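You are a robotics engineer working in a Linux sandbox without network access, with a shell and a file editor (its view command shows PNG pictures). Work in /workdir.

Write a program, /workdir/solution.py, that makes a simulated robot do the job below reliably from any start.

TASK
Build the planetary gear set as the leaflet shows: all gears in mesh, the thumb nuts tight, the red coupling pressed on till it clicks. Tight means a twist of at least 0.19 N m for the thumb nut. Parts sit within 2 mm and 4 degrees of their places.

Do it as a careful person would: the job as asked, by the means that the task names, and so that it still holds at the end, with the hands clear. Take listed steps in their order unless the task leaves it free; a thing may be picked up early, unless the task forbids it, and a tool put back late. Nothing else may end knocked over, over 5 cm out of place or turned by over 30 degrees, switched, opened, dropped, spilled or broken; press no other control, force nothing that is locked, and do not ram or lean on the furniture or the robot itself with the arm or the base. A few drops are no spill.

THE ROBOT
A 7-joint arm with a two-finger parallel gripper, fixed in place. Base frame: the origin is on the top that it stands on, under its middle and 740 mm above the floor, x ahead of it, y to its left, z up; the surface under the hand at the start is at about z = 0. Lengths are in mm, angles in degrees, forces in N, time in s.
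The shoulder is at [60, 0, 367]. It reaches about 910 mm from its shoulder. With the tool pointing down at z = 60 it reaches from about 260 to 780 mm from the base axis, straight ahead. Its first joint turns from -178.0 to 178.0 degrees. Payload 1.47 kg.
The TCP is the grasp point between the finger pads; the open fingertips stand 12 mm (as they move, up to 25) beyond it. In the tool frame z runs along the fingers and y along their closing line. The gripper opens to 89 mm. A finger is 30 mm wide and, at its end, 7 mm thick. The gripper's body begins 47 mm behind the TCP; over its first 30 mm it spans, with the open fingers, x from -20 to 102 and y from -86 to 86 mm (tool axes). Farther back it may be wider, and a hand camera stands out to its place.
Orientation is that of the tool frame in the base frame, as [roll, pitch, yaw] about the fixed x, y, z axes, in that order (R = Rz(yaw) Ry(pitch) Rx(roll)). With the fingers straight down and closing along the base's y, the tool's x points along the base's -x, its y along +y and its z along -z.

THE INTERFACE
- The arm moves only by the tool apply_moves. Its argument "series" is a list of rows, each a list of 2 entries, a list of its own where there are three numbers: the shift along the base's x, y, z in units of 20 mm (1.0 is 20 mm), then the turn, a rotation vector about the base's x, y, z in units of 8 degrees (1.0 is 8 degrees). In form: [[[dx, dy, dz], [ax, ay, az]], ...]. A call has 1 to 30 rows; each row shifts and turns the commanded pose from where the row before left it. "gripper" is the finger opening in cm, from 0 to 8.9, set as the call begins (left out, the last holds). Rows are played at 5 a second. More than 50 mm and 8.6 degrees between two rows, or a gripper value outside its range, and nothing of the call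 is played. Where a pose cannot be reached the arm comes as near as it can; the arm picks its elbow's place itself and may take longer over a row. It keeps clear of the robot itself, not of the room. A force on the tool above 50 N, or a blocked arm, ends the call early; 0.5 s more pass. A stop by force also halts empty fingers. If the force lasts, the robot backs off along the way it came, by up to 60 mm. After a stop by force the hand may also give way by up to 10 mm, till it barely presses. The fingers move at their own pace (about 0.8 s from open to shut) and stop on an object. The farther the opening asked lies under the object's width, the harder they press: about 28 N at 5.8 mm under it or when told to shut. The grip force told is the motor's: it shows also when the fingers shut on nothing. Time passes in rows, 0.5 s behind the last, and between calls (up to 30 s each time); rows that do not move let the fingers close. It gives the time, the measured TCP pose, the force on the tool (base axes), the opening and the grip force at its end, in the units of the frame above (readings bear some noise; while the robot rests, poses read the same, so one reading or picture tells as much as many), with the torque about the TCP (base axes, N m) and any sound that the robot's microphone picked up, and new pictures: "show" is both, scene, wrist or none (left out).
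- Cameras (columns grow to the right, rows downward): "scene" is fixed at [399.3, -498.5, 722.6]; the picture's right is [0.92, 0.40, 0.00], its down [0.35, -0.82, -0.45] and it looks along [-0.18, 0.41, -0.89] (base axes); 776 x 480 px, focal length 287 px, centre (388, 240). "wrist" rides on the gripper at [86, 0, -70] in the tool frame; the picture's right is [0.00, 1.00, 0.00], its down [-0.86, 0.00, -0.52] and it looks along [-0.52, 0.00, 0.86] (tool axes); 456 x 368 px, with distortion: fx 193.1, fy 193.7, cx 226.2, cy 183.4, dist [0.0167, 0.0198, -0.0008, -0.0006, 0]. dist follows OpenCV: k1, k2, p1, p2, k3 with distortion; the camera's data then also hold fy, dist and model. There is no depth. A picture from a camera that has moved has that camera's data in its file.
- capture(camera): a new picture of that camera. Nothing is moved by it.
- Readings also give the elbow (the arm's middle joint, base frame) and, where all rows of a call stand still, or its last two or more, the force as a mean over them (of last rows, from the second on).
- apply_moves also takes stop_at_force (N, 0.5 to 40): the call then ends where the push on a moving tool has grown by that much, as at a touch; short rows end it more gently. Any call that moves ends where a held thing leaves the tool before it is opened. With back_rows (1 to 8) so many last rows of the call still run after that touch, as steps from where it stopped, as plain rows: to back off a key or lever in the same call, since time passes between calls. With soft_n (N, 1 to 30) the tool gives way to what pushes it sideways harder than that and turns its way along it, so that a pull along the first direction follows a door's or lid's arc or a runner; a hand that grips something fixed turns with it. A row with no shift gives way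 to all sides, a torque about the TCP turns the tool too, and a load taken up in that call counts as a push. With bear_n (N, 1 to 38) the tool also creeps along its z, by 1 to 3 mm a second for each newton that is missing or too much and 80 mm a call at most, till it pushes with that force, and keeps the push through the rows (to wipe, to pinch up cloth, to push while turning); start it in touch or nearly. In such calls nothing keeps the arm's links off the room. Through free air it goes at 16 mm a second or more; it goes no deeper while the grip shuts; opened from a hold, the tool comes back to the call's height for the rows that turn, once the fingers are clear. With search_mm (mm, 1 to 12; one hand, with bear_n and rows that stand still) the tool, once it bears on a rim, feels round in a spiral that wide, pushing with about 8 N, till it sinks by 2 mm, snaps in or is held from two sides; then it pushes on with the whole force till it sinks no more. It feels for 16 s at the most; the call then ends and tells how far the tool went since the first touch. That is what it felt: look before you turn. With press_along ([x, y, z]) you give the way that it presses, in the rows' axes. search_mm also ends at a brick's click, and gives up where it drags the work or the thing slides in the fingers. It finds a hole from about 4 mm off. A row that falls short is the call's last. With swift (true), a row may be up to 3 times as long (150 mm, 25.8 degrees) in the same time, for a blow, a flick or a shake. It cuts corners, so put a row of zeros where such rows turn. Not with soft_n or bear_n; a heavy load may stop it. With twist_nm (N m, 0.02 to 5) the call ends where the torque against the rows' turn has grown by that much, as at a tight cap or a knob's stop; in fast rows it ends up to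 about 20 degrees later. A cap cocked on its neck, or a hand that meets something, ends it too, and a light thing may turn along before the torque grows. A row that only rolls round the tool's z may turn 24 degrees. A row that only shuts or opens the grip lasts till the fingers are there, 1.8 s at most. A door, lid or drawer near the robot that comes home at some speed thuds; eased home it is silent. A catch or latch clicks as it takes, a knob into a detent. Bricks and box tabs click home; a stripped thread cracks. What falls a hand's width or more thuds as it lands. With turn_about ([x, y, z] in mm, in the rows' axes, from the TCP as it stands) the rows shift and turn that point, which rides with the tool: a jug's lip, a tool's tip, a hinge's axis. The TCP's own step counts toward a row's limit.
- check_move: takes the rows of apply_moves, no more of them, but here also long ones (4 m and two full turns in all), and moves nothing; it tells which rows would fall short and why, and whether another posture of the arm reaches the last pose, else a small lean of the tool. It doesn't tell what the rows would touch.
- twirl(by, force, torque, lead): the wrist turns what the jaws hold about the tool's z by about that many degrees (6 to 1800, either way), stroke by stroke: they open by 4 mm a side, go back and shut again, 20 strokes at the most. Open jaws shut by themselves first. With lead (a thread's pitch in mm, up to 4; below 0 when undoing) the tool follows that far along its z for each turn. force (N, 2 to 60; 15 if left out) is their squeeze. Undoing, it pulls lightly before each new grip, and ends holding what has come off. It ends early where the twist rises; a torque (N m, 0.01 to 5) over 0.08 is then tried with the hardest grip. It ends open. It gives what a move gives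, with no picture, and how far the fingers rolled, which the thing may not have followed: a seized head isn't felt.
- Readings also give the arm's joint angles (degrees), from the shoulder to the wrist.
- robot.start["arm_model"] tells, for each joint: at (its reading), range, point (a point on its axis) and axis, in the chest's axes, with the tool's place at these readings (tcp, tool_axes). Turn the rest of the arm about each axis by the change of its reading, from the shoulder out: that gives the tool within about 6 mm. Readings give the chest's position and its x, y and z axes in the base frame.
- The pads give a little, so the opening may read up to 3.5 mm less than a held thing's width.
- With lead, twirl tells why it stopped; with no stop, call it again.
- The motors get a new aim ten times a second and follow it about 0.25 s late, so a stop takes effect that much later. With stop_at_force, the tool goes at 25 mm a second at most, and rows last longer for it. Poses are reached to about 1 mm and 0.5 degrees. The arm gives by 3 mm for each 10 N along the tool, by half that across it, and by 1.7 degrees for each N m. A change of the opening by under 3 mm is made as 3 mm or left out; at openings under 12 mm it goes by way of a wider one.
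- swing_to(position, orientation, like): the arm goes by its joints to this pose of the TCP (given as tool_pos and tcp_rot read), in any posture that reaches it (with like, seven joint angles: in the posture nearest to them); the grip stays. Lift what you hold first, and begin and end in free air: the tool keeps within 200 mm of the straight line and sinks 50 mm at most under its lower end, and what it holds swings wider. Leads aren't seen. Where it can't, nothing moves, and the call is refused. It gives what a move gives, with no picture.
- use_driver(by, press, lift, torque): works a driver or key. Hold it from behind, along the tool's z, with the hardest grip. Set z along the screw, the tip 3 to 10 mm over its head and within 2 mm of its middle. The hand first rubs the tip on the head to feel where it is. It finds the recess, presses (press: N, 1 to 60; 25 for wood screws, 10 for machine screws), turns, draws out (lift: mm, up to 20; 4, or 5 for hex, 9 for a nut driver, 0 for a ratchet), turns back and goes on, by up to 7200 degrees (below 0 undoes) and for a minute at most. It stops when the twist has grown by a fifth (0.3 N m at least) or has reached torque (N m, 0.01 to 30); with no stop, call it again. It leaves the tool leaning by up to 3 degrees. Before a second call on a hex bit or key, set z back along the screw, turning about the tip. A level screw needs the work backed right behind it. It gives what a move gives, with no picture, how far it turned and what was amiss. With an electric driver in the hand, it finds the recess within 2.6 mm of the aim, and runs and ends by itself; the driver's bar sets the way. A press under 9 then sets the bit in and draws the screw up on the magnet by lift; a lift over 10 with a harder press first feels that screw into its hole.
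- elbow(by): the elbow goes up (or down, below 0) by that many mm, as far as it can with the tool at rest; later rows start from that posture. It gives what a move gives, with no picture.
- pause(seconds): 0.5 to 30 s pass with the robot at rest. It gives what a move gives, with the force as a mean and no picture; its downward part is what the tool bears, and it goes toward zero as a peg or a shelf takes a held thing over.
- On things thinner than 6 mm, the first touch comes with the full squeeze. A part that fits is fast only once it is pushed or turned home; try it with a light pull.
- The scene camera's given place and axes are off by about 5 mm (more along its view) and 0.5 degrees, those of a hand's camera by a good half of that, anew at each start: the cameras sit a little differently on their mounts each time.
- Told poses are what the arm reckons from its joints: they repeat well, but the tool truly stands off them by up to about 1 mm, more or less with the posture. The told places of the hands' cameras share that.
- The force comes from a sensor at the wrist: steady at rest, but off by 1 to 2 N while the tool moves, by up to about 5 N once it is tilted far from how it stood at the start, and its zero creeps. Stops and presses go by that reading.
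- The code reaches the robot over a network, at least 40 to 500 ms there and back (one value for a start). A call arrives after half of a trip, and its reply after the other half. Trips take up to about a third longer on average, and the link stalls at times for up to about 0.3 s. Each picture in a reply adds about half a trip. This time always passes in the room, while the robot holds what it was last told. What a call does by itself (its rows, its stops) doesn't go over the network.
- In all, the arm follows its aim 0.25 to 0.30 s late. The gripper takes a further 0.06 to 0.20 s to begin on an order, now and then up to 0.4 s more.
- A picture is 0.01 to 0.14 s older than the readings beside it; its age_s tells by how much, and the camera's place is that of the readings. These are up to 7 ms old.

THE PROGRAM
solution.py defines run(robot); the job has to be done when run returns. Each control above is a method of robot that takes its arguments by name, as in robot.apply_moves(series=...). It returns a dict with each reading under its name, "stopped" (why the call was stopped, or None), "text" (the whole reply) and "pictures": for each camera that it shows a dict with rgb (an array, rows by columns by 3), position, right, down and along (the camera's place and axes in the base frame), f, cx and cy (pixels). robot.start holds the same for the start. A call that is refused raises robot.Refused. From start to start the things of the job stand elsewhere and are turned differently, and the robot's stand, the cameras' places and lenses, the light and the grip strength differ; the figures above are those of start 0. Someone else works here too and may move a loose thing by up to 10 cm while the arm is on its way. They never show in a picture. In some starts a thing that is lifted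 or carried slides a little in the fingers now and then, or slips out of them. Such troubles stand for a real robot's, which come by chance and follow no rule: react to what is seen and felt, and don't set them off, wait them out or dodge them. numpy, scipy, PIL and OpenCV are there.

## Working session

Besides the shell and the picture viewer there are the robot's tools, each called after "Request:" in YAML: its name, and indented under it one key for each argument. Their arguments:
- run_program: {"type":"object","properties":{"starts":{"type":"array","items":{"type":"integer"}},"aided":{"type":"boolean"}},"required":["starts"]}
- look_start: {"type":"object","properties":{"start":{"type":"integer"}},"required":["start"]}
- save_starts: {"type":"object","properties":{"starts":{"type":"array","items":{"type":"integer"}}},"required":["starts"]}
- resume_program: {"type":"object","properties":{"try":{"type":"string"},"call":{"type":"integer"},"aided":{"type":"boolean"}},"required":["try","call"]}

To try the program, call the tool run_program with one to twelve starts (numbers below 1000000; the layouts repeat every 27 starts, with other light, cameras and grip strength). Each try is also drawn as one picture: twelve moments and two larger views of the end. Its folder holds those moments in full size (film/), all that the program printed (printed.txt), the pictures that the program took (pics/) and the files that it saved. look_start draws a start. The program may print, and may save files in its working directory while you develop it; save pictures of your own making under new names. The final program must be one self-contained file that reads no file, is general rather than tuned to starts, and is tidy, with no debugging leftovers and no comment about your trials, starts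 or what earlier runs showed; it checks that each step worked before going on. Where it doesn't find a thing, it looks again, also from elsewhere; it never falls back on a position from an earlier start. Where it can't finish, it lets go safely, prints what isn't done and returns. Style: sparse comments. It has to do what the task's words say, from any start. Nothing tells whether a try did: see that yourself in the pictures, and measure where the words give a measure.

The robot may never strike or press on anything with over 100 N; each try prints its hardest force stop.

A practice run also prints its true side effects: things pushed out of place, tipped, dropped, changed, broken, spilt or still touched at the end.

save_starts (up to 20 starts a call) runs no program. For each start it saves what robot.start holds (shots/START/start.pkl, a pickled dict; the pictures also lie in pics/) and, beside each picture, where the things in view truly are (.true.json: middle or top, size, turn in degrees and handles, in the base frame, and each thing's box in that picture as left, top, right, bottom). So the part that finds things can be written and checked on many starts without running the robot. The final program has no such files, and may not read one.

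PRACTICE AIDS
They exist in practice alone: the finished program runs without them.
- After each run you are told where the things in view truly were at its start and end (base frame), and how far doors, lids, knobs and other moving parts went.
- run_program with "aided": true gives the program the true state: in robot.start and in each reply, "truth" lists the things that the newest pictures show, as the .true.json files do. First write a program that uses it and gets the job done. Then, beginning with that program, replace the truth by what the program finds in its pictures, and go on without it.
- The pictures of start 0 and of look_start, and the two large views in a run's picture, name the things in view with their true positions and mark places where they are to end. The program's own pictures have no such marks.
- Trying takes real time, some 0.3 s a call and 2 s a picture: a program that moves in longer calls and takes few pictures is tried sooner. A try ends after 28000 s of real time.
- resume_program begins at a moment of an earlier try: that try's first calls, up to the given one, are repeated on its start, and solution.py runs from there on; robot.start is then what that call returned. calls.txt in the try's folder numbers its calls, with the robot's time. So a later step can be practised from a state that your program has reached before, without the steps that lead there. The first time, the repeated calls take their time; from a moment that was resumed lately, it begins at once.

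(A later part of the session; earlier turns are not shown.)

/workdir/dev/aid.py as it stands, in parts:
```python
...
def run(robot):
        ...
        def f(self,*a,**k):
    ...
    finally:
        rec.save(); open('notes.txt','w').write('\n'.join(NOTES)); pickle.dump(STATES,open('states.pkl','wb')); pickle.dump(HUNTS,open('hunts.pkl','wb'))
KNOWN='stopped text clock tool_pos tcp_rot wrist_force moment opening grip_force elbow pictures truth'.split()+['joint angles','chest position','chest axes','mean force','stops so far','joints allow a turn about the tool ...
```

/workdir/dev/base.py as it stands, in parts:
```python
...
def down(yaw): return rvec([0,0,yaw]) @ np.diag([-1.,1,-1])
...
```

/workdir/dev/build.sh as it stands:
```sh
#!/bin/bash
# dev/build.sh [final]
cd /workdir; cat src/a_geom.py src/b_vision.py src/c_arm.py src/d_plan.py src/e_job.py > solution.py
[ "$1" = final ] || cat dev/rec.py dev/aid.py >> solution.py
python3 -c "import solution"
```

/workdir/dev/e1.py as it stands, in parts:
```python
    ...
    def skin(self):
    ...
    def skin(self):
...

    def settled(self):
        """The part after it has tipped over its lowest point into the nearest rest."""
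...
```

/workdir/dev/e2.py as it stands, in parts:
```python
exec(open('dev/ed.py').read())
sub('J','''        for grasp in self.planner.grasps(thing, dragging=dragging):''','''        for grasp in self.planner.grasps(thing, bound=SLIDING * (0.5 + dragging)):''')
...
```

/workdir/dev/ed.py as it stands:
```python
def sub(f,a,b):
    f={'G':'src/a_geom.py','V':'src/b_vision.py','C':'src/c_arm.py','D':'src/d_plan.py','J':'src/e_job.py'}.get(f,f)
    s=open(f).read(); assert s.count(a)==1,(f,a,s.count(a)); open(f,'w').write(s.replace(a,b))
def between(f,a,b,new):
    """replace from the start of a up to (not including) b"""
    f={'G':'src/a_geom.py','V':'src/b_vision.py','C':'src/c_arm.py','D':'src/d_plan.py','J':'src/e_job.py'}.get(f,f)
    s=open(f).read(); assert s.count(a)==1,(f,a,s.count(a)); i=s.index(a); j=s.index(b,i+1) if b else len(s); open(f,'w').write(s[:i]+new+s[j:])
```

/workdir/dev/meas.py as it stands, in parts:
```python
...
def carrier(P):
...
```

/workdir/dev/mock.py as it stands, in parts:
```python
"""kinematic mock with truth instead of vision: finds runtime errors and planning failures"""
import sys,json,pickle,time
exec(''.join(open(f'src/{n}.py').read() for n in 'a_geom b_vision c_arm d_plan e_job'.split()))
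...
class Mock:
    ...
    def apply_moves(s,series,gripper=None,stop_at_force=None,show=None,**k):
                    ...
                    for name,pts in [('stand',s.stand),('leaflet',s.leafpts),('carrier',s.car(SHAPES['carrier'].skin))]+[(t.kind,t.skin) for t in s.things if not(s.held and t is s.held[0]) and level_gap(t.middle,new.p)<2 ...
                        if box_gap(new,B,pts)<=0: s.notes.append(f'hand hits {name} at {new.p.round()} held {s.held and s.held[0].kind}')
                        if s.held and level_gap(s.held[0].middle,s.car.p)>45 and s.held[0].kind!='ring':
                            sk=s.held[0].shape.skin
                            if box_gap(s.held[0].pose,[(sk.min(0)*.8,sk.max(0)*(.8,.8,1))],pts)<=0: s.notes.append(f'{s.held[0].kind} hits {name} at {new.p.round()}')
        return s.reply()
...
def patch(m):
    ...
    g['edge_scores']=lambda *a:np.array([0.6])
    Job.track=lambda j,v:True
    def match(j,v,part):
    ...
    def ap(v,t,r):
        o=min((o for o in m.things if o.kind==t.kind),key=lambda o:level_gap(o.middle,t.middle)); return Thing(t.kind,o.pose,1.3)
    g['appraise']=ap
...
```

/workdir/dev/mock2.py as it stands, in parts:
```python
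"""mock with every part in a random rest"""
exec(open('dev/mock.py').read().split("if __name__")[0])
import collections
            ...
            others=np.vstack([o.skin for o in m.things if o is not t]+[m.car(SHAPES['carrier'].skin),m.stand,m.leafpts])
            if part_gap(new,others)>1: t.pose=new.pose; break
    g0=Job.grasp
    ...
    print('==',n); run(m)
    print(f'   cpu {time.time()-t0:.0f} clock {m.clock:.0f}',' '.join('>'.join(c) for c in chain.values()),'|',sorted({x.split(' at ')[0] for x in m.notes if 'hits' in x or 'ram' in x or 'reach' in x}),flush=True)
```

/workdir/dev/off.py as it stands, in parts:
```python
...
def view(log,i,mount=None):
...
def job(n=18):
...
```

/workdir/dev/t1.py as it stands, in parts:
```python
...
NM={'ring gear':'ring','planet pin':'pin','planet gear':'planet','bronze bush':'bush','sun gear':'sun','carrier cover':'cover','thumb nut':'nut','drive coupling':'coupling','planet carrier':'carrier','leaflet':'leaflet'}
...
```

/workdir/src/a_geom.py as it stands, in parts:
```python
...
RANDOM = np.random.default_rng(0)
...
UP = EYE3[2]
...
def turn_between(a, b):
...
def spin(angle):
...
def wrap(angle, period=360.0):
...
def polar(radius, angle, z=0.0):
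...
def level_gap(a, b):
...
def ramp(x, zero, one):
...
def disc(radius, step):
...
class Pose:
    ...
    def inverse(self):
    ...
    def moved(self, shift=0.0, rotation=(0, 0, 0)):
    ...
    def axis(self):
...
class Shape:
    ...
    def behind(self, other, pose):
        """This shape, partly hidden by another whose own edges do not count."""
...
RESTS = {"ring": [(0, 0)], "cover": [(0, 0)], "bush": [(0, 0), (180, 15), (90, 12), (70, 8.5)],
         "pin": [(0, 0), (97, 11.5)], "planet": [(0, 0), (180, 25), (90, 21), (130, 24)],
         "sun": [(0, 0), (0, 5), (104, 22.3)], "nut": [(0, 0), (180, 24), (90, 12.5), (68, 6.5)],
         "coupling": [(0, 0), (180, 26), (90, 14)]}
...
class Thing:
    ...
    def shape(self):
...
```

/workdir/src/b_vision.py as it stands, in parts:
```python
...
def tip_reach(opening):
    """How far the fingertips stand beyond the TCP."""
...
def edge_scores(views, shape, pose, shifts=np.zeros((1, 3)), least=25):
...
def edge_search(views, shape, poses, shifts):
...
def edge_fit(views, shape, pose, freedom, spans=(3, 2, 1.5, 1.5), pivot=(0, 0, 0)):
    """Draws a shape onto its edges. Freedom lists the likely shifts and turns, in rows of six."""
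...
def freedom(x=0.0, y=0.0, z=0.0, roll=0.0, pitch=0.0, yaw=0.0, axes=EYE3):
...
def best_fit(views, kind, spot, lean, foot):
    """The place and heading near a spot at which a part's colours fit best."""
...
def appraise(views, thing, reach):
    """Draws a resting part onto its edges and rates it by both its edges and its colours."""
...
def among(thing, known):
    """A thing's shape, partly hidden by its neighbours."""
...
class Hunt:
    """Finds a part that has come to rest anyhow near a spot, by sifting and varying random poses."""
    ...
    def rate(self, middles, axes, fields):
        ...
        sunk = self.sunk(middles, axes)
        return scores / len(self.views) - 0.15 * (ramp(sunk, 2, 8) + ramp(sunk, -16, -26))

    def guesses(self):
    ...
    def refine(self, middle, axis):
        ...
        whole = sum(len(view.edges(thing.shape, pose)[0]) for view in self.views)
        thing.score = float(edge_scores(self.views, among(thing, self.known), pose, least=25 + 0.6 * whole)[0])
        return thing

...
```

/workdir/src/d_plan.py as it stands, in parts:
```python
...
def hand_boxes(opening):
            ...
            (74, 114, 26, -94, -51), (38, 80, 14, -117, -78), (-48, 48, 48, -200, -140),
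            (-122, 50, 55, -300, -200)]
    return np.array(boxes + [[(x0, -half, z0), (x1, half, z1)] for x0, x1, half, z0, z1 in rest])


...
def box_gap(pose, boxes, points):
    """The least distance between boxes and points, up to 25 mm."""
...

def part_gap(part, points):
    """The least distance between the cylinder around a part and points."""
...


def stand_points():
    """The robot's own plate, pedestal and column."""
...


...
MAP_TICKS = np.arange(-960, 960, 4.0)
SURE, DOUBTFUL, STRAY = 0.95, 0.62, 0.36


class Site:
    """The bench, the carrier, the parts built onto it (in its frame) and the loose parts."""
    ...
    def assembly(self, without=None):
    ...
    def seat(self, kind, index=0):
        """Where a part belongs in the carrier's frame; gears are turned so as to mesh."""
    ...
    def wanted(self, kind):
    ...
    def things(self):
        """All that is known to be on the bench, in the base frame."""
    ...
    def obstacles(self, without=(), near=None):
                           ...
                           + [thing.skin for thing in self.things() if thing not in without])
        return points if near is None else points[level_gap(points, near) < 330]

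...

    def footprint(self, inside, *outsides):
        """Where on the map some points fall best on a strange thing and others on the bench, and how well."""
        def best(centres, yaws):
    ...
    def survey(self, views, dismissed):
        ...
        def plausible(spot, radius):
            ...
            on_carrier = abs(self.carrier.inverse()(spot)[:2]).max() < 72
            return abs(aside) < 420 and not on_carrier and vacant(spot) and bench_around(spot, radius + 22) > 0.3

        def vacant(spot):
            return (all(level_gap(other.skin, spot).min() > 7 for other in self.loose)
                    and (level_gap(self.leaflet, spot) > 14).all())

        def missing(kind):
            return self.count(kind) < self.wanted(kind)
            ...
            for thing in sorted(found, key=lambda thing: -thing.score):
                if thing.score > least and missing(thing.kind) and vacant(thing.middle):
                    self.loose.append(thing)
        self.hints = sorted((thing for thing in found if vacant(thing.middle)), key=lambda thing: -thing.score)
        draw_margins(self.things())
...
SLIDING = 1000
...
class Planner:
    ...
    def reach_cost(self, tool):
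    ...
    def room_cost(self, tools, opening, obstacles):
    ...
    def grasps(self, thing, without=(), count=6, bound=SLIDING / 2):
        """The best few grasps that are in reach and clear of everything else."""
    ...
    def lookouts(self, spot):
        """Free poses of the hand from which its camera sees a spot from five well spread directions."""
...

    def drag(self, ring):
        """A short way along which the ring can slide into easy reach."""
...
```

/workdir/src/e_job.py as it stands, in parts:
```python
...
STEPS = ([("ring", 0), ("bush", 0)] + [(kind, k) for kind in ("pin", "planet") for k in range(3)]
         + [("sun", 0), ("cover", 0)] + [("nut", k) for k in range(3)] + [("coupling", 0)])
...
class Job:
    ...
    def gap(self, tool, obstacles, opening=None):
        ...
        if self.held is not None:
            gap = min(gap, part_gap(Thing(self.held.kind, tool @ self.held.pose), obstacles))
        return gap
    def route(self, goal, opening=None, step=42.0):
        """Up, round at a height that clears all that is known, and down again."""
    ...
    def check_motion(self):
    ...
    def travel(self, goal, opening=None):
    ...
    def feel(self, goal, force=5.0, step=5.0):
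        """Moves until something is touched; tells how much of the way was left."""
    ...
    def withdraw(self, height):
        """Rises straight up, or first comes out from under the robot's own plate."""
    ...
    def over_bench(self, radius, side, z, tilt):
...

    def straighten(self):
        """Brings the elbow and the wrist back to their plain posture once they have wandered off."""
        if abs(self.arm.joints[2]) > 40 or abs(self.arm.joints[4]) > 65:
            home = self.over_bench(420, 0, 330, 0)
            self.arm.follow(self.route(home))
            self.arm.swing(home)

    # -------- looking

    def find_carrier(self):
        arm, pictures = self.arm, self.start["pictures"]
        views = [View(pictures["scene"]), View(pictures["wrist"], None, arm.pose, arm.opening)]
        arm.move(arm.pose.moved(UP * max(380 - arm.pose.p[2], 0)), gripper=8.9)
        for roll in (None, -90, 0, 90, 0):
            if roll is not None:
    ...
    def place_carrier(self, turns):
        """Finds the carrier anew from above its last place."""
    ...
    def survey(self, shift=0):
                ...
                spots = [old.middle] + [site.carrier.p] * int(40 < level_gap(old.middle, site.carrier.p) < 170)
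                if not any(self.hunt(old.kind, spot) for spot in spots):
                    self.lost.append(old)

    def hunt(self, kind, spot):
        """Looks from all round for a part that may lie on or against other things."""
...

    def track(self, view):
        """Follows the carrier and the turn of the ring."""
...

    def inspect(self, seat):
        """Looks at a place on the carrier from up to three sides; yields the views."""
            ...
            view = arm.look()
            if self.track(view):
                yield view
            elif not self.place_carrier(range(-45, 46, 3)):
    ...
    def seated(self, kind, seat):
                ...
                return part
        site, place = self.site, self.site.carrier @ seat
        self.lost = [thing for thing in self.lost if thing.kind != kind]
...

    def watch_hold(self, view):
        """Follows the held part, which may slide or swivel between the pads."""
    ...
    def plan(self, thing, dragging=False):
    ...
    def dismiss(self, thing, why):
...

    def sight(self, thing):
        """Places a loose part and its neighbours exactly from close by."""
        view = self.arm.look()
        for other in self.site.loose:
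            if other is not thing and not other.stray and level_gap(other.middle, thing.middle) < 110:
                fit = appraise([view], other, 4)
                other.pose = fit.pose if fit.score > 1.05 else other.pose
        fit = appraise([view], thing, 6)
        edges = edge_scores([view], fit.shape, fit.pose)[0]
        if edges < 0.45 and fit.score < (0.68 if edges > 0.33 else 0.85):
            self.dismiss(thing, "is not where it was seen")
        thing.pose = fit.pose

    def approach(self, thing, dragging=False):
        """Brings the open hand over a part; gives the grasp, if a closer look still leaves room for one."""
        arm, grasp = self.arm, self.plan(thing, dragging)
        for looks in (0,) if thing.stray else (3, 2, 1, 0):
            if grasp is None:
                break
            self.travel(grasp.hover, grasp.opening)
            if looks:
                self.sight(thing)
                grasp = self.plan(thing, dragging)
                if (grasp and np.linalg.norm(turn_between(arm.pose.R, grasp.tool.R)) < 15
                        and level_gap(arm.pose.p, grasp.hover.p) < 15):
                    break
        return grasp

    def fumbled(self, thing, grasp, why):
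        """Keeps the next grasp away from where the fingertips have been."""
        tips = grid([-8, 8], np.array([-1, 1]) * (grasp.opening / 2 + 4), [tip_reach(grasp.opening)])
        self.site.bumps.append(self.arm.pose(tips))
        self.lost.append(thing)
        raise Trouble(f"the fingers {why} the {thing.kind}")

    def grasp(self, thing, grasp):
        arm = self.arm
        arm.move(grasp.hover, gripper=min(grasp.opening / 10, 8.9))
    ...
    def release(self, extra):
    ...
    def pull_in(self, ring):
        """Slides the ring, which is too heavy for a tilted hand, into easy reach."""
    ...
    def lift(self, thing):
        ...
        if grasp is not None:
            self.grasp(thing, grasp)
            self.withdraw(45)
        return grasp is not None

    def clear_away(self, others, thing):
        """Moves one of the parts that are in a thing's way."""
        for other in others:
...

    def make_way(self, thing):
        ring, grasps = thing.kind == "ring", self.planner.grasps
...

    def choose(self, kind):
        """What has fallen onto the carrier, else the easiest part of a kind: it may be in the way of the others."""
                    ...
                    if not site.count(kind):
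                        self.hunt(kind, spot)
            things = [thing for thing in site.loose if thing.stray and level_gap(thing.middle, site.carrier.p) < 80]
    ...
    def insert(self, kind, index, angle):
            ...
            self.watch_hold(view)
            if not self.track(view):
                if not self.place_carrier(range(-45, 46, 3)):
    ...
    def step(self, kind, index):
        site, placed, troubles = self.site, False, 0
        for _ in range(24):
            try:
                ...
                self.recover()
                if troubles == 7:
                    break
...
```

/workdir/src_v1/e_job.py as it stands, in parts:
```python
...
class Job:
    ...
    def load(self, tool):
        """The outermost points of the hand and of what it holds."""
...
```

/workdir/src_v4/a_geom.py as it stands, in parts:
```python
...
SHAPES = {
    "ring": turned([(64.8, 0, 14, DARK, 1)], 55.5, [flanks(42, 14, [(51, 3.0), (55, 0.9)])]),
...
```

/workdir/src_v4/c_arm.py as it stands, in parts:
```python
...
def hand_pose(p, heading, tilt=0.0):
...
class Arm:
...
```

```bash
cd /workdir; python3 - <<'E'
exec(open('dev/ed.py').read())
sub('D','(-122, 50, 55, -300, -200)]','(-122, 50, 75, -300, -200)]')
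sub('dev/mock2.py',"sorted({x.split(' at ')[0] for x in m.notes if 'hits' in x or 'ram' in x or 'reach' in x})","list({x.split(' at ')[0]:x for x in m.notes if 'hits' in x or 'ram' in x or 'reach' in x}.values())")
sub('dev/mock.py',"s.notes.append(f'hand hits {name} at {new.p.round()} held {s.held and s.held[0].kind}')","s.notes.append(f'hand hits {name} at {new.p.round()} tilt {180-new.lean:.0f} roll {wrap(heading_of(new)-s.kin.azimuth(new.p)):.0f} box {[k for k,b in enumerate(B) if box_gap(new,[b],pts)<=0]} held {s.held and s.held[0].kind} in {[f.name for f in traceback.extract_stack()[-8:-3]]}')")
sub('dev/mock.py',"import sys,json,pickle,time","import sys,json,pickle,time,traceback")
sub('dev/mock.py',"s.notes.append(f'{s.held[0].kind} hits {name} at {new.p.round()}')","s.notes.append(f'{s.held[0].kind} hits {name} at {new.p.round()} in {[f.name for f in traceback.extract_stack()[-8:-3]]}')")
E
(timeout 560 python3 dev/mock2.py 0 1 2 3 > dev/m1.txt 2>&1 &  timeout 560 python3 dev/mock2.py 5 6 7 8 > dev/m2.txt 2>&1; wait); cat dev/m1.txt dev/m2.txt | cut -c1-720
```

```text
== 0
The gear set is built.
   cpu 78 clock 1360 ring@277:0 bush@357:90>0 pin@401:97>97>0 pin@510:97>97>0 pin@514:97>97>0 planet@553:180>90>0 planet@566:90>0 planet@697:130>90>0 sun@681:104>0 cover@151:0 nut@460:68>0 nut@571:90>68 nut@587:90>0 coupling@361:180>90>0 | ["pin hits carrier at [ 500. -254.   35.] in ['build', 'step', 'fit', 'lift', 'withdraw']"]
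== 1
The gear set is built.
   cpu 60 clock 1336 ring@188:0 bush@582:70>0 pin@392:97>97>0 pin@343:97>0 pin@730:97>97>0 planet@590:180>90>0 planet@612:90>0 planet@627:90>0 sun@678:104>104>0 cover@292:0 nut@587:68>0 nut@626:90>0 nut@676:90>0 coupling@189:180>90>0 | []
== 2
The gear set is built.
   cpu 94 clock 1439 ring@649:0 bush@567:90>70>0 pin@451:97>97>0 pin@374:97>0 pin@539:97>97>0 planet@315:130>90>0 planet@301:90>0 planet@267:130>90>0 sun@276:104>104>0 cover@700:0 nut@414:68>0 nut@495:90>90>0 nut@328:180>90>0 coupling@587:90>90>0 | ["pin hits carrier at [ 582. -148.   39.] in ['build', 'step', 'fit', 'lift', 'withdraw']", "hand hits stand at [364. 142.  31.] tilt 54 roll 30 box [12] held sun in ['build', 'step', 'fit', 'lift', 'withdraw']"]
== 3
The gear set is built.
   cpu 79 clock 1369 ring@657:0 bush@576:70>0 pin@426:97>0 pin@591:97>97>0 pin@303:97>0 planet@499:180>90>0 planet@326:90>0 planet@310:180>90>0 sun@270:104>0 cover@789:0>0 nut@452:180>90>0 nut@473:68>0 nut@368:90>0 coupling@689:180>90>0 | ["hand hits stand at [461. 106.  51.] tilt 60 roll 0 box [12] held None in ['gr', 'gr', 'grasp', 'feel', 'move']"]
== 5
The gear set is built.
   cpu 85 clock 1389 ring@289:0 bush@283:90>0 pin@429:97>97>0 pin@554:97>97>0 pin@676:97>97>0 planet@436:180>90>0 planet@559:130>90>0 planet@721:90>0 sun@568:104>104>0 cover@219:0 nut@528:68>0 nut@565:180>90>0 nut@602:68>0 coupling@326:90>0 | ["hand hits stand at [455. -48.  39.] tilt 59 roll -0 box [12] held None in ['gr', 'gr', 'grasp', 'feel', 'move']", "hand hits nut at [483. -39.  35.] tilt 65 roll 1 box [0, 2] held None in ['fit', 'sd', 'set_down', 'release', 'withdraw']"]
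== 6
The gear set is built.
   cpu 90 clock 1424 ring@606:0 bush@560:180>90>0 pin@388:97>97>0 pin@366:97>97>0 pin@307:97>97>0 planet@305:130>90>0 planet@291:130>90>0 planet@272:90>0 sun@265:104>0 cover@792:0>0 nut@421:68>0 nut@391:180>90>0 nut@357:68>0 coupling@609:90>0 | ["hand hits stand at [455. 153.  34.] tilt 60 roll -0 box [12] held None in ['gr', 'gr', 'grasp', 'feel', 'move']"]
== 7
The gear set is built.
   cpu 70 clock 1409 ring@778:0>0 bush@633:90>0 pin@467:97>0 pin@398:97>97>0 pin@307:97>97>0 planet@376:180>90>0 planet@609:130>90>0 planet@182:90>90>0 sun@306:104>0 cover@726:0>0 nut@314:68>0 nut@307:90>0 nut@295:68>0 coupling@534:180>90>0 | ["hand hits stand at [ 354. -202.   72.] tilt 45 roll 0 box [12] held None in ['lift', 'gr', 'gr', 'grasp', 'move']", "hand hits planet at [475. 126.  48.] tilt 60 roll 3 box [0, 2] held None in ['fit', 'sd', 'set_down', 'release', 'withdraw']"]
```

```bash
cd /workdir; sed -i 's/level_gap(points, near) < 330/level_gap(points, near) < 400/' src/d_plan.py; cat > dev/drop.py <<'E'
"""own rough drop model: where parts come to rest when dropped over the assembly (carrier frame)"""
exec(open('dev/off.py').read())
import mujoco
def geoms(shape,kind,pose=Pose(np.zeros(3))):
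    out=''
    for i,(x,y,r,b,t,bore,c,_) in enumerate(shape.solids):
        if kind=='planet' and i==0: r=20.5
        if kind=='sun' and i==1: r=17
        if kind=='ring': bore=51.5
        p=pose([x,y,(b+t)/2])/1e3; h=(t-b)/2e3
        if kind=='carrier' and i==0: out+=f'<geom type="box" size=".072 .072 .007" pos="0 0 .007"/>'
        elif bore>20:
            for a in range(0,360,15):
                q=p+polar((r+bore)/2e3,a); out+=f'<geom type="box" size="{(r-bore)/2e3} {r*.128e-3} {h}" pos="{q[0]} {q[1]} {q[2]}" euler="0 0 {a}"/>'
        else: out+=f'<geom type="cylinder" size="{r/1e3} {h}" pos="{p[0]} {p[1]} {p[2]}"/>'
    return out
def site_at(n):
    s=Site(Pose(np.zeros(3)))
    for k,i in STEPS[:n]: s.built.append(Thing(k,s.seat(k,i)))
    return s
if __name__=='__main__':
    rng=np.random.default_rng(1); out=[]
    for n,(k,i) in enumerate(STEPS):
        s=site_at(n); fixed=geoms(SHAPES['carrier'],'carrier')+''.join(geoms(t.shape,t.kind,t.pose) for t in s.built)
        m=mujoco.MjModel.from_xml_string(f'<mujoco><option timestep="0.0005" cone="elliptic"/><default><geom density="7800" friction="0.5 0.002 0.0004" condim="6" solref="0.004 0.6"/></default><worldbody><geom type="plane" size="2 2 .1"/>{fixed}<body><freejoint/>{geoms(SHAPES[k],k)}</body></worldbody></mujoco>')
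        for _ in range({'pin':12,'planet':14,'nut':10}.get(k,30)):
            d=mujoco.MjData(m); d.qpos[:3]=polar(rng.uniform(5,80),rng.uniform(0,360),max(74,s.assembly().height+9))/1e3
            d.qvel[:3]=polar(rng.uniform(0,.15),rng.uniform(0,360)); d.qvel[3:]=rng.normal(size=3)*1.5
            mujoco.mj_step(m,d,8000)
            pose=Pose(d.qpos[:3]*1e3,Rotation.from_quat(d.qpos[[4,5,6,3]]).as_matrix()); out.append((n,k,pose.p,pose.R))
    pickle.dump(out,open('dev/drops.pkl','wb')); print(len(out))
E
cat > dev/t10.py <<'E'
exec(open('dev/drop.py').read().split("if __name__")[0])
import collections
j=job(18); rng=np.random.default_rng(2); res=collections.defaultdict(list); kinds=sys.argv[1:]
for idx,(n,k,p,R) in enumerate(pickle.load(open('dev/drops.pkl','rb'))):
    car=Pose(np.array([rng.uniform(440,540),0,0]),spin(rng.uniform(0,360)))
    if kinds and k not in kinds: continue
    s=site_at(n); s.carrier=car; j.site=j.planner.site=s
    t=Thing(k,car@Pose(p,R),1.5,True)
    if level_gap(t.middle,car.p)>150: continue
    s.loose=[t]; t0=time.time(); g=j.planner.grasps(t,count=2)
    mid=car.inverse()(t.middle)
    res[k].append((idx,f'{g[0].cost:.0f}w{g[0].width:.0f}+{g[0].opening-g[0].width:.0f}' if g else f'NONE#{idx}(n{n} r{np.hypot(*mid[:2]):.0f} z{mid[2]:.0f} l{t.pose.lean:.0f})',time.time()-t0))
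for k,v in res.items(): print(k,len(v),f'maxt {max(x[2] for x in v):.0f}',' '.join(x[1] for x in v))
E
time python3 dev/drop.py; (python3 dev/t10.py ring bush pin sun > dev/m1.txt 2>&1 & python3 dev/t10.py planet cover nut coupling > dev/m2.txt 2>&1; wait); cat dev/m1.txt dev/m2.txt
```

```text
258
ring 30 maxt 1 7w16+7 12w16+14 18w16+14 18w16+14 17w16+14 20w16+14 12w16+14 19w16+14 17w16+14 17w16+14 13w16+14 18w16+14 13w16+14 12w16+14 27w16+14 12w16+14 16w16+14 14w16+14 23w16+14 21w16+14 6w16+14 21w16+14 9w16+14 17w16+14 10w16+14 23w16+14 28w16+14 27w16+14 17w16+14 22w16+14
bush 30 maxt 1 25w24+14 20w24+14 99w24+7 36w24+14 38w24+14 111w24+14 57w24+14 191w18+14 20w24+14 45w24+14 24w24+14 NONE#41(n1 r41 z25 l68) 182w18+14 167w18+14 NONE#44(n1 r36 z21 l0) 20w24+14 49w24+7 NONE#47(n1 r35 z26 l90) 173w18+14 23w24+14 186w18+14 33w24+14 55w24+7 40w24+14 191w18+7 NONE#55(n1 r42 z25 l74) NONE#56(n1 r40 z25 l31) 62w24+14 184w18+14 NONE#59(n1 r38 z21 l0)
pin 36 maxt 2 26w12+14 58w12+14 66w12+7 NONE#63(n2 r27 z25 l103) 41w12+14 112w12+14 53w12+14 197w20+4 115w12+14 56w12+14 NONE#70(n2 r32 z23 l97) 121w12+14 151w12+7 141w20+14 49w12+14 NONE#75(n3 r32 z29 l69) 63w12+14 54w12+14 8w12+14 51w12+14 58w12+14 182w20+7 2w12+14 NONE#83(n3 r24 z23 l97) 5w12+14 NONE#85(n4 r35 z24 l91) 58w12+14 57w12+14 -1w12+14 NONE#89(n4 r28 z23 l97) 112w12+14 NONE#91(n4 r26 z26 l84) 51w12+14 75w12+14 183w20+7 55w12+14
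sun 24 maxt 3 -3w12+14 178w14+14 49w12+14 18w12+14 114w12+14 27w12+14 6w12+14 87w12+14 82w12+14 133w12+4 114w12+14 176w14+14 178w14+14 78w12+14 21w12+14 180w14+14 180w14+14 0w12+14 36w12+14 113w12+14 113w12+14 113w12+14 0w12+14 58w12+14
planet 30 maxt 4 8w22+14 60w42+14 54w22+14 115w42+14 7w22+14 48w22+7 22w22+14 136w42+14 114w42+14 88w22+7 138w42+14 137w42+14 138w42+14 112w42+14 NONE#114(n6 r10 z37 l30) NONE#116(n6 r10 z37 l30) 139w42+14 168w14+14 11w22+14 NONE#121(n6 r13 z37 l137) 215w14+14 41w22+7 154w14+14 131w42+14 99w42+7 NONE#130(n7 r8 z36 l169) 135w42+14 110w42+14 199w14+4 107w22+7
cover 28 maxt 1 31w30+14 32w30+14 37w30+14 24w30+14 30w30+14 32w30+14 31w30+14 30w30+14 27w30+14 29w30+14 30w30+14 23w30+14 24w30+14 20w30+14 25w30+14 29w30+14 31w30+14 31w30+14 24w30+14 27w30+14 27w30+14 26w30+14 31w30+14 31w30+14 27w30+14 26w30+14 22w30+14 24w30+14
nut 21 maxt 4 71w25+14 45w25+14 178w14+14 23w25+14 160w14+14 26w25+14 22w25+14 44w25+7 79w25+14 152w14+14 152w14+14 91w25+14 152w14+14 96w25+14 34w25+14 34w25+14 53w25+14 44w25+14 157w14+14 158w14+14 28w25+14
coupling 15 maxt 3 53w28+14 57w28+14 61w28+14 72w28+14 61w28+14 55w28+14 4w28+14 4w28+14 4w28+14 -3w28+14 93w28+14 5w28+14 60w28+14 58w28+14 -3w28+14
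real	0m33.138s
user	0m32.966s
sys	0m0.135s
```

```bash
cd /workdir; python3 dev/dump.py 016_start9 288 326 | grep -v "show=\|check" | cut -c1-8,60-260 | sed 's/F \[.*\] M \[.*\] 8/ 8/' | tail -24; grep -h "swing_to" runs/016*/notes.txt | wc -l;  grep -h "refused" runs/01[5-6]*/notes.txt | cut -c1-150; python3 -c "
import pickle; s=pickle.load(open('shots/9/start.pkl','rb')); print(s['arm_model']['range'])"
```

```text
289 appl[ 335.8 -344.6  135.1] [179.8 -15.3 -61.8]  88.9 [-88  14  32 144 -46  12  48] 
292 applppe=8.9 > [ 353.2 -437.2  111.7] [-180.     0.2  166.6]  88.9 [-71  31  15 115 -13  35 146] 
295 appl=8.9 > [ 327.1 -419.2  115.5] [-180.    14.9 -103.6]  88.9 [-98  39  40 110 -18  51  54] 
298 appl8.9 > [ 308.6 -403.9  110.7] [180.   -0.1 -58.3]  88.9 [-104   32   45  126  -39   37   27] 
301 appl9 > [ 315.4 -436.1  116.8] [179.9  14.9  31.7]  88.9 [-102   41   52  115  -60   56  -45] 
304 appl > [ 316.6 -458.9  110.8] [179.7   0.2  76.6]  88.9 [-114   52   60  112  -58   53 -101] 
307 applppe=8.9 > [ 319.7 -474.2  111. ] [ 180.     0.  -158.3]  88.9 [-81  34  21 111 -19  38 110] 
308 appl > [ 320.7 -475.5  111. ] [-179.7    0.   161.4]  88.9 [-74  33  13 111 -12  37 146] 
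311 appl8.9 > [ 302.1 -461.5  116.7] [-179.8   14.9 -153.4]  88.9 [-100   35   34  116   -7   36   89] 
314 appl=8.9 > [ 278.8 -438.6  110.6] [179.7   0.1 -63.2]  88.9 [-105   33   41  122  -37   38   26] 
317 appl > [ 282.6 -462.1  116.6] [180.   15.  -18.4]  88.9 [-98  44  45 104 -45  64 -13] 
320 appl=8.9 > [ 282.7 -493.4  110. ] [-179.9   -0.1   71.7]  88.9 [-117   54   59  107  -57   55 -102] 
322 appl 257.1 -370.9  329.8] [179.8   0.1 -62.1]  88.9 [-170   24  116  126  -24   68   20] 
323 swin
324 appl.   329.8] [179.8   0.1 -62. ]  88.9 [-170   24  116  126  -24   68   20] 
325 appl ] [179.8   0.  -62. ]  88.9 [-163   33  115  120  -31   78   26] 
326 appl-370.6  329.8] [-179.8   -0.2  -62. ]  88.9 [-162   34  111  125  -33   72   27] 
62
323 t0 RECOVER <run_path>.Trouble: swing_to was refused: it found no way there; nothing moved
[[-175.0, 175.0], [-116.0, 118.0], [-175.0, 175.0], [-3.0, 181.0], [-175.0, 175.0], [-95.0, 178.0], [-175.0, 175.0]]
```

```bash
cd /workdir; cat > dev/e3.py <<'E'
exec(open('dev/ed.py').read())
sub('G','''    def settled(self):''','''    def gaps(self, points):
        """The distances of points from the cylinder around the part."""
        local, half = self.pose.inverse()(points), self.shape.height / 2
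        beside = np.hypot(*local[:, :2].T) - np.hypot(*self.shape.skin[:, :2].T).max()
        return np.hypot(np.maximum(beside, 0), np.maximum(abs(local[:, 2] - half) - half, 0))

    def settled(self):''')
between('D','def part_gap','def stand_points','')
sub('J','part_gap(Thing(self.held.kind, tool @ self.held.pose), obstacles)','Thing(self.held.kind, tool @ self.held.pose).gaps(obstacles).min()')
sub('dev/mock2.py','part_gap(new,others)','new.gaps(others).min()')
sub('V','''        return scores / len(self.views) - 0.15 * (ramp(sunk, 2, 8) + ramp(sunk, -16, -26))
''','''        faults = 0.15 * (ramp(sunk, 2, 8) + ramp(sunk, -16, -26)) + self.ruled_out(middles, axes)
        return scores / len(self.views) - faults

    def ruled_out(self, middles, axes):
        """Poses inside a known part of the same kind, and those of a wide part upside down."""
        taken = [thing.gaps(middles) == 0 for thing in self.known if thing.kind == self.kind]
        return np.any(taken + [(axes[:, 2] < 0) & (self.kind in ("ring", "cover"))], 0)
''')
sub('V','''        thing.score = float(edge_scores(self.views, among(thing, self.known), pose, least=25 + 0.6 * whole)[0])
''','''        scores = edge_scores(self.views, among(thing, self.known), pose, least=25 + 0.6 * whole)
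        thing.score = float((scores - self.ruled_out(pose([self.middle]), pose.axis[None]))[0])
''')
sub('D','SURE, DOUBTFUL, STRAY = 0.95, 0.62, 0.36\n','''# Ratings of what is seen, and how crisp the edges of a part are from close by if it rests as supposed.
SURE, DOUBTFUL, STRAY = 0.95, 0.62, 0.36
CRISP = {"pin": 0.29, "sun": 0.29, "planet": 0.43}
''')
between('J','    def straighten','    # -------- looking','''    def straighten(self):
        """Brings the elbow and the wrist back to their plain posture once they have wandered off."""
        arm, home = self.arm, self.over_bench(420, 0, 330, 0)
        if abs(arm.joints[2]) > 40 or abs(arm.joints[4]) > 65:
            arm.follow(self.route(home))
            for _ in range(2):
                try:
                    arm.swing(home)
                    break
                except Trouble:
                    arm.call("elbow", by=150)
            self.check_motion()

''')
sub('J','if not any(self.hunt(old.kind, spot) for spot in spots):','if not any(self.hunt(old, spot) for spot in spots):')
between('J','    def hunt(self','    def track','''    def hunt(self, thing, spot):
        """Looks from all round for a part that may lie on or against other things; tells whether it was found."""
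        arm, site, views = self.arm, self.site, []
        distance = level_gap(spot, site.carrier.p)
        spot = spot * (1, 1, 0) + UP * (15 + 0.4 * site.assembly().height * (distance < 60))
        for tool in self.planner.lookouts(spot):
            if arm.can_follow(self.route(tool, 89)):
                self.travel(tool, 89)
                views.append(arm.look())
        if len(views) < 2:
            return False
        if distance < 130 and not self.track(views) and self.place_carrier(range(-45, 46, 3)):
            self.track(views)
        known = [other for other in site.things() if other not in site.loose or other.score > SURE]
        stray = Hunt(views, thing.kind, spot, known).best()
        if stray.score < STRAY:
            return False
        thing.pose, thing.score, thing.stray = stray.pose, stray.score + SURE, True
        others = [other for other in site.loose if other.score > SURE or level_gap(thing.skin, other.middle).min() > 10]
        rivals = [other for other in others if other.kind == thing.kind]
        if rivals and len(rivals) >= site.wanted(thing.kind):
            others.remove(min(rivals, key=lambda other: other.score))
        site.loose = [thing] + others
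        return True

''')
between('J','    def track','    def inspect','''    def track(self, views):
        """Follows the carrier and the turn of the ring."""
        site, shape = self.site, self.site.assembly()
        if self.held is not None:
            shape = shape.behind(self.held.shape, site.carrier.inverse() @ views[0].tool @ self.held.pose)
        pose = edge_search(views, shape, [site.carrier], disc(4, 1))
        pose = edge_fit(views, shape, pose, freedom(2, 2, 1, yaw=2))
        if edge_scores(views, shape, pose)[0] < 0.3:
            return False
        site.carrier = pose
        if 0 < len(site.built) < 9:
            site.built[0].pose = self.match(views[0], site.built[0]).pose
        return True

''')
sub('J','            if self.track(view):\n','            if self.track([view]):\n')
sub('J','if not self.track(view):','if not self.track([view]):')
between('J','        site, place = self.site, self.site.carrier @ seat','    def watch_hold','''        site, part = self.site, Thing(kind, self.site.carrier @ seat)
        self.lost = [thing for thing in self.lost if thing.kind != kind]
        if not self.hunt(part, part.pose.p):
            self.lost.append(part)
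        elif np.linalg.norm(part.pose.p - site.carrier(seat.p)) < 1.5 and part.pose.lean < 4:
            site.loose.remove(part)
            return Thing(kind, Pose(seat.p, spin(part.pose.yaw - site.carrier.yaw)))
        return None

''')
between('J','    def sight(self','    def fumbled','''    def sight(self, thing):
        """Places a loose part and its neighbours exactly from close by."""
        views, site = [self.arm.look()], self.site
        for other in site.loose:
            if other is not thing and not other.stray and level_gap(other.middle, thing.middle) < 110:
                fit = appraise(views, other, 4)
                other.pose = fit.pose if fit.score > 1.05 else other.pose
        fit = appraise(views, thing, 6)
        for lean, foot in RESTS[thing.kind] if fit.score < 1.45 else ():
            rival = appraise(views, best_fit(views, thing.kind, thing.middle, lean, foot), 3)
            if rival.score > fit.score + 0.1 and site.vacant(rival.middle, thing):
                fit = rival
        edges = edge_scores(views, fit.shape, fit.pose)[0]
        if edges < CRISP.get(thing.kind, 0.5) or (edges < 0.45 and fit.score < 0.68):
            site.loose.remove(thing)
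            if fit.score > 0.45 and self.hunt(thing, fit.middle):
                return
            if fit.score < SURE:
                self.dismiss(thing, "is not where it was seen")
            site.loose.append(thing)
        thing.pose = fit.pose

    def approach(self, thing, dragging=False):
        """Brings the open hand over a part; gives the grasp, if a closer look still leaves room for one."""
        arm = self.arm
        for looks in range(4):
            grasp = self.plan(thing, dragging)
            if grasp is None or (looks and np.linalg.norm(turn_between(arm.pose.R, grasp.tool.R)) < 15
                                 and np.linalg.norm(arm.pose.p - grasp.hover.p) < 20):
                break
            self.travel(grasp.hover, grasp.opening)
            if thing.stray or looks == 3:
                break
            self.sight(thing)
        return grasp

''')
sub('J','                        self.hunt(kind, spot)','                        self.hunt(Thing(kind, site.carrier), spot)')
sub('D','''        def vacant(spot):
            return (all(level_gap(other.skin, spot).min() > 7 for other in self.loose)
                    and (level_gap(self.leaflet, spot) > 14).all())

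''','')
sub('D','and vacant(spot) and','and self.vacant(spot) and')
sub('D','and vacant(thing.middle):','and self.vacant(thing.middle):')
sub('D','if vacant(thing.middle))','if self.vacant(thing.middle))')
sub('D','''    def footprint(self''','''    def vacant(self, spot, but=None):
        return (all(other is but or level_gap(other.skin, spot).min() > 7 for other in self.loose)
                and (level_gap(self.leaflet, spot) > 14).all())

    def footprint(self''')
sub('J','''            self.grasp(thing, grasp)
            self.withdraw(45)
''','''            self.grasp(thing, grasp)
            if thing.stray and self.feel(self.arm.pose.moved(UP * 20), 14) > 3:
                self.release(6)
                self.dismiss(thing, "is stuck")
            self.withdraw(45)
''')
sub('J','for _ in range(24):','for _ in range(40):')
sub('J','if troubles == 7:','if troubles == 12:')
sub('dev/mock.py',"Job.track=lambda j,v:True","Job.track=lambda j,v:True; g['best_fit']=lambda v,k,s,l,f:Thing(k,Pose(s))")
sub('dev/mock.py',"return Thing(t.kind,o.pose,1.3)","return Thing(t.kind,o.pose,1.5)")
E
python3 dev/e3.py; dev/build.sh; cat > dev/t11.py <<'E'
"""replay the rival test of sight() on recorded close views"""
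exec(open('dev/off.py').read())
import re,glob,collections
stat=collections.Counter()
for f in sorted(glob.glob(sys.argv[1]+'/notes.txt')):
    N=open(f).read().split('\n'); log=pickle.load(open(f.replace('notes.txt','log.pkl'),'rb')); mount=pickle.load(open(f.replace('notes.txt','states.pkl'),'rb'))[0]['mount']; done=set()
    for l in N:
        m=re.search(r'^(\d+) .*sight (\w+) ([\d.-]+) edge ([\d.-]+).*err\[(.*?)\] lean ([\d.]+)/(\d+)',l)
        if not m or float(m[3])>1.45: continue
        i,k,lean,tl=int(m[1]),m[2],float(m[6]),float(m[7]); err=np.array([float(x) for x in m[5].split()])
        if np.linalg.norm(err)>40: continue
        v=view(log,i,mount); T=[t for t in log[i][2]['truth'] if NM.get(t['name'])==k]; tip=v.tool([0,0,70])
        t=min(T,key=lambda t:np.linalg.norm(tip-t['centre'])); c=np.array(t['centre'])
        if (k,lean,tl) in done: continue
        done.add((k,lean,tl))
        fits=[appraise([v],best_fit([v],k,c+err*(1,1,0),*r),3) for r in RESTS[k]]; b=max(fits,key=lambda x:x.score)
        use=b.score>float(m[3])+0.1; right=abs(lean-tl)<8
        if use or not right: print(f[5:-10],i,k,'was',lean,m[3],m[4],'truth',tl,'rivals',[(round(x.pose.lean),round(x.score,2)) for x in fits],'edge',edge_scores([v],b.shape,b.pose).round(2),'err',(b.pose([0,0,b.shape.height/2])-c).round(1))
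        else: stat[k]+=1
print(stat)
E
python3 dev/t11.py 'runs/01[4-6]_*'
```

```text
015_start10 348 sun was 0.0 0.49 0.26 truth 103.0 rivals [(0, 0.47), (0, 0.44), (104, 1.22)] edge [0.43] err [-0.4  0.6  1. ]
016_start12 591 nut was 180.0 1.39 0.42 truth 0.0 rivals [(0, 1.57), (180, 1.39), (90, 0.95), (68, 0.98)] edge [0.63] err [-0.1 -0.7 -0.3]
016_start12 615 nut was 179.6 0.85 0.34 truth 0.0 rivals [(0, 1.6), (180, 1.16), (90, 1.23), (68, 1.19)] edge [0.67] err [ 0.3 -1.2 -0.3]
016_start17 461 cover was 0.0 1.08 0.39 truth 17.0 rivals [(0, 1.08)] edge [0.39] err [  1.9   3.  -13.2]
016_start21 602 cover was 0.0 0.95 0.24 truth 23.0 rivals [(0, 0.96)] edge [0.25] err [ -4.1   0.7 -17.2]
016_start21 633 cover was 0.0 0.92 0.24 truth 17.0 rivals [(0, 0.93)] edge [0.23] err [ -4.7   7.4 -13.2]
016_start6 486 planet was 0.0 0.86 0.29 truth 130.0 rivals [(0, 0.98), (180, 1.17), (90, 1.06), (130, 1.37)] edge [0.51] err [-1.9 -1.4  0.1]
016_start6 811 planet was 0.0 1.01 0.31 truth 180.0 rivals [(0, 1.25), (180, 1.6), (90, 1.15), (130, 1.09)] edge [0.67] err [-1.2 -0.   0.7]
Counter({'pin': 40, 'sun': 14, 'planet': 13, 'ring': 12, 'bush': 4, 'coupling': 1})
```

```bash
cd /workdir; cat > dev/e4.py <<'E'
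exec(open('dev/ed.py').read())
sub('J','for lean, foot in RESTS[thing.kind] if fit.score < 1.45 else ():','for lean, foot in RESTS[thing.kind]:')
sub('D','''    def drag(self, ring):''','''    def nudge(self, thing):
        """A pose of the shut fingers on top of a part, and a shift that draws it out of its corner."""
        obstacles, skin, middle = self.site.obstacles([thing], thing.middle), thing.skin, thing.middle
        obstacles = obstacles[(level_gap(obstacles, middle) < 90) | (obstacles[:, 2] > 45)]
        walls, tools = obstacles[obstacles[:, 2] > skin[:, 2].min() + 3], []
        for roll, x, y in product(range(-135, 136, 15), (-12, 0, 12), (-6, 0, 6)):
            tool = hand_pose(middle, self.arm.azimuth(middle) + roll)
            tool = tool.moved(tool.R @ (x, y, 0))
            under = skin[(abs(tool.inverse()(skin)[:, :2]) < (14, 8)).all(1), 2]
            if len(under) and np.isfinite(self.reach_cost(tool)):
                tool.p[2] = under.max() + tip_reach(5)
                tools.append((0.5 * np.hypot(x, y) + self.room_cost([tool], 5, obstacles), tool))
        tools = [pair for pair in sorted(tools, key=lambda pair: pair[0]) if np.isfinite(pair[0])][:30]
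        roomy = lambda shift: level_gap(walls, middle + shift).min(initial=60) + 8 * RANDOM.random()
        for shift in sorted(polar(22, np.arange(0, 360, 20)), key=roomy, reverse=True):
            for _, tool in tools:
                if np.isfinite(self.room_cost([tool.moved(shift * k / 3) for k in (1, 2, 3)], 5, obstacles)):
                    return tool, shift
        return None

    def drag(self, ring):''')
between('J','    def make_way','    def choose','''    def nudge(self, thing):
        """Shifts a part that the fingers cannot get around by drawing a fingertip over it."""
        arm, plan = self.arm, self.planner.nudge(thing)
        if plan is None or not arm.can_follow(self.route(plan[0])):
            return False
        tool, shift = plan
        self.travel(tool.moved(UP * 20), 5)
        self.feel(tool.moved(-UP * 4), 3, 2.5)
        arm.move(arm.pose.moved(-UP * 1.2))
        arm.move(arm.pose.moved(shift - UP * 0.5), 3, stop_at_force=8)
        self.withdraw(45)
        self.lost.append(thing)
        self.surveyed, self.site.bumps = False, []
        return True

    def make_way(self, thing):
        ring, grasps = thing.kind == "ring", self.planner.grasps
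        others = sorted((other for other in self.site.loose
                         if other is not thing and level_gap(other.skin, thing.middle).min() < 170),
                        key=lambda other: level_gap(other.middle, thing.middle))
        if not (self.clear_away((other for other in others[:4] if grasps(thing, [other], 1)), thing)
                or (ring and self.pull_in(thing))
                or (grasps(thing, others, 1, SLIDING * (0.5 + ring)) and self.clear_away(others, thing))
                or self.nudge(thing)):
            self.dismiss(thing, "cannot be reached")

''')
E
python3 dev/e4.py; cat > dev/t12.py <<'E'
exec(open('dev/drop.py').read().split("if __name__")[0])
j=job(18); D=pickle.load(open('dev/drops.pkl','rb')); car=Pose(np.array([480.,0,0]))
for idx in map(int,sys.argv[1:]):
    n,k,p,R=D[idx]; s=site_at(n); s.carrier=car; j.site=j.planner.site=s; pose=Pose(p,R); out=[]
    for it in range(5):
        t=Thing(k,car@pose,1.5,True); s.loose=[t]; mid=pose([0,0,t.shape.height/2]); out.append(f'r{np.hypot(*mid[:2]):.0f} z{mid[2]:.0f} l{pose.lean:.0f}')
        g=j.planner.grasps(t,count=1)
        if g: out.append(f'OK {g[0].cost:.0f}'); break
        t0=time.time(); pl=j.planner.nudge(t)
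        if pl is None: out.append('no nudge'); break
        tool,shift=pl; tip=(tool.p-car.p-UP*25)/1e3; out[-1]+=f' ({time.time()-t0:.0f}s)'
        fixed=geoms(SHAPES['carrier'],'carrier')+''.join(geoms(b.shape,b.kind,b.pose) for b in s.built)
        fin=f'<body pos="{tip[0]} {tip[1]} {tip[2]}" gravcomp="1">'+''.join(f'<joint name="j{a}" type="slide" axis="{ax}" damping="200"/>' for a,ax in enumerate(("1 0 0","0 1 0","0 0 1")))+f'<geom type="box" mass="1" size=".015 .0095 .02" pos="0 0 .02" euler="0 0 {heading_of(tool)}" friction="0.8 0.002 0.0001"/></body>'
        m=mujoco.MjModel.from_xml_string(f'<mujoco><option timestep="0.0005" cone="elliptic" integrator="implicitfast"/><default><geom density="7800" friction="0.4 0.002 0.0004" condim="6" solref="0.004 0.9"/></default><worldbody><geom type="plane" size="2 2 .1"/>{fixed}<body><freejoint/>{geoms(SHAPES[k],k)}</body>{fin}</worldbody><actuator><position joint="j0" kp="6600"/><position joint="j1" kp="6600"/><position joint="j2" kp="3300"/></actuator></mujoco>')
        d=mujoco.MjData(m); d.qpos[:3]=pose.p/1e3; d.qpos[[4,5,6,3]]=Rotation.from_matrix(pose.R).as_quat(); d.qpos[9]=d.ctrl[2]=.01
        while d.ctrl[2]>-.004 and d.actuator_force[2]>-4.5+200*0.0: d.ctrl[2]-=2e-5; mujoco.mj_step(m,d,10)
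        for _ in range(400):
            if np.hypot(*d.actuator_force[:2])>12: break
            d.ctrl[:]+=(shift-UP*.5)/4e5; mujoco.mj_step(m,d,10)
        for _ in range(200): d.ctrl[2]+=2.5e-4; mujoco.mj_step(m,d,10)
        mujoco.mj_step(m,d,3000); pose=Pose(d.qpos[:3]*1e3,Rotation.from_quat(d.qpos[[4,5,6,3]]).as_matrix())
    print(idx,k,' > '.join(out),flush=True)
E
(python3 dev/t12.py 41 44 47 55 56 59 114 116 121 130 > dev/m1.txt 2>&1 & python3 dev/t12.py 63 70 75 83 85 89 91 > dev/m2.txt 2>&1; wait); cat dev/m1.txt dev/m2.txt
```

```text
41 bush r41 z25 l68 (0s) > r39 z25 l68 (0s) > r39 z25 l68 (0s) > r39 z25 l68 (0s) > r39 z25 l68 (0s)
44 bush r36 z21 l0 (0s) > r27 z21 l0 > OK 58
47 bush r35 z26 l90 (0s) > r30 z21 l180 > OK 293
55 bush r42 z25 l74 (0s) > r19 z21 l180 > OK 195
56 bush r40 z25 l31 (0s) > r40 z24 l22 (0s) > r24 z21 l0 > OK 47
59 bush r38 z21 l0 (0s) > r21 z21 l0 > OK 48
114 planet r10 z37 l30 (0s) > r12 z38 l40 (0s) > r10 z37 l31 (0s) > r10 z37 l31 (0s) > r10 z38 l38 (0s)
116 planet r10 z37 l30 (0s) > r11 z37 l32 (0s) > r11 z38 l39 (0s) > r10 z39 l38 (0s) > r10 z37 l30 (0s)
121 planet r13 z37 l137 (0s) > r13 z37 l137 (0s) > r12 z37 l135 (0s) > r13 z37 l137 (0s) > r12 z37 l135 (0s)
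130 planet r8 z36 l169 (0s) > r8 z35 l170 (0s) > r8 z35 l170 (0s) > r8 z35 l170 (0s) > r8 z35 l170 (0s)
63 pin r27 z25 l103 (0s) > r27 z23 l97 (0s) > r30 z23 l97 (1s) > r26 z23 l97 (0s) > r26 z23 l97 (0s)
70 pin r32 z23 l97 (0s) > r25 z23 l97 (0s) > r35 z23 l97 (0s) > r31 z23 l97 (1s) > r25 z23 l97 > OK 196
75 pin r32 z29 l69 (0s) > r32 z26 l83 (1s) > r28 z23 l97 > OK 199
83 pin r24 z23 l97 (0s) > r28 z23 l97 (0s) > r29 z23 l97 (0s) > r29 z23 l97 (0s) > r23 z23 l97 (0s)
85 pin r35 z24 l91 (0s) > r31 z24 l93 (0s) > r29 z23 l97 > OK 198
89 pin r28 z23 l97 (0s) > r25 z23 l97 (0s) > r28 z23 l97 (1s) > r24 z23 l97 (0s) > r28 z23 l97 (1s)
91 pin r26 z26 l84 (0s) > r20 z28 l93 (0s) > r13 z27 l85 (1s) > r6 z27 l90 > OK 156
```

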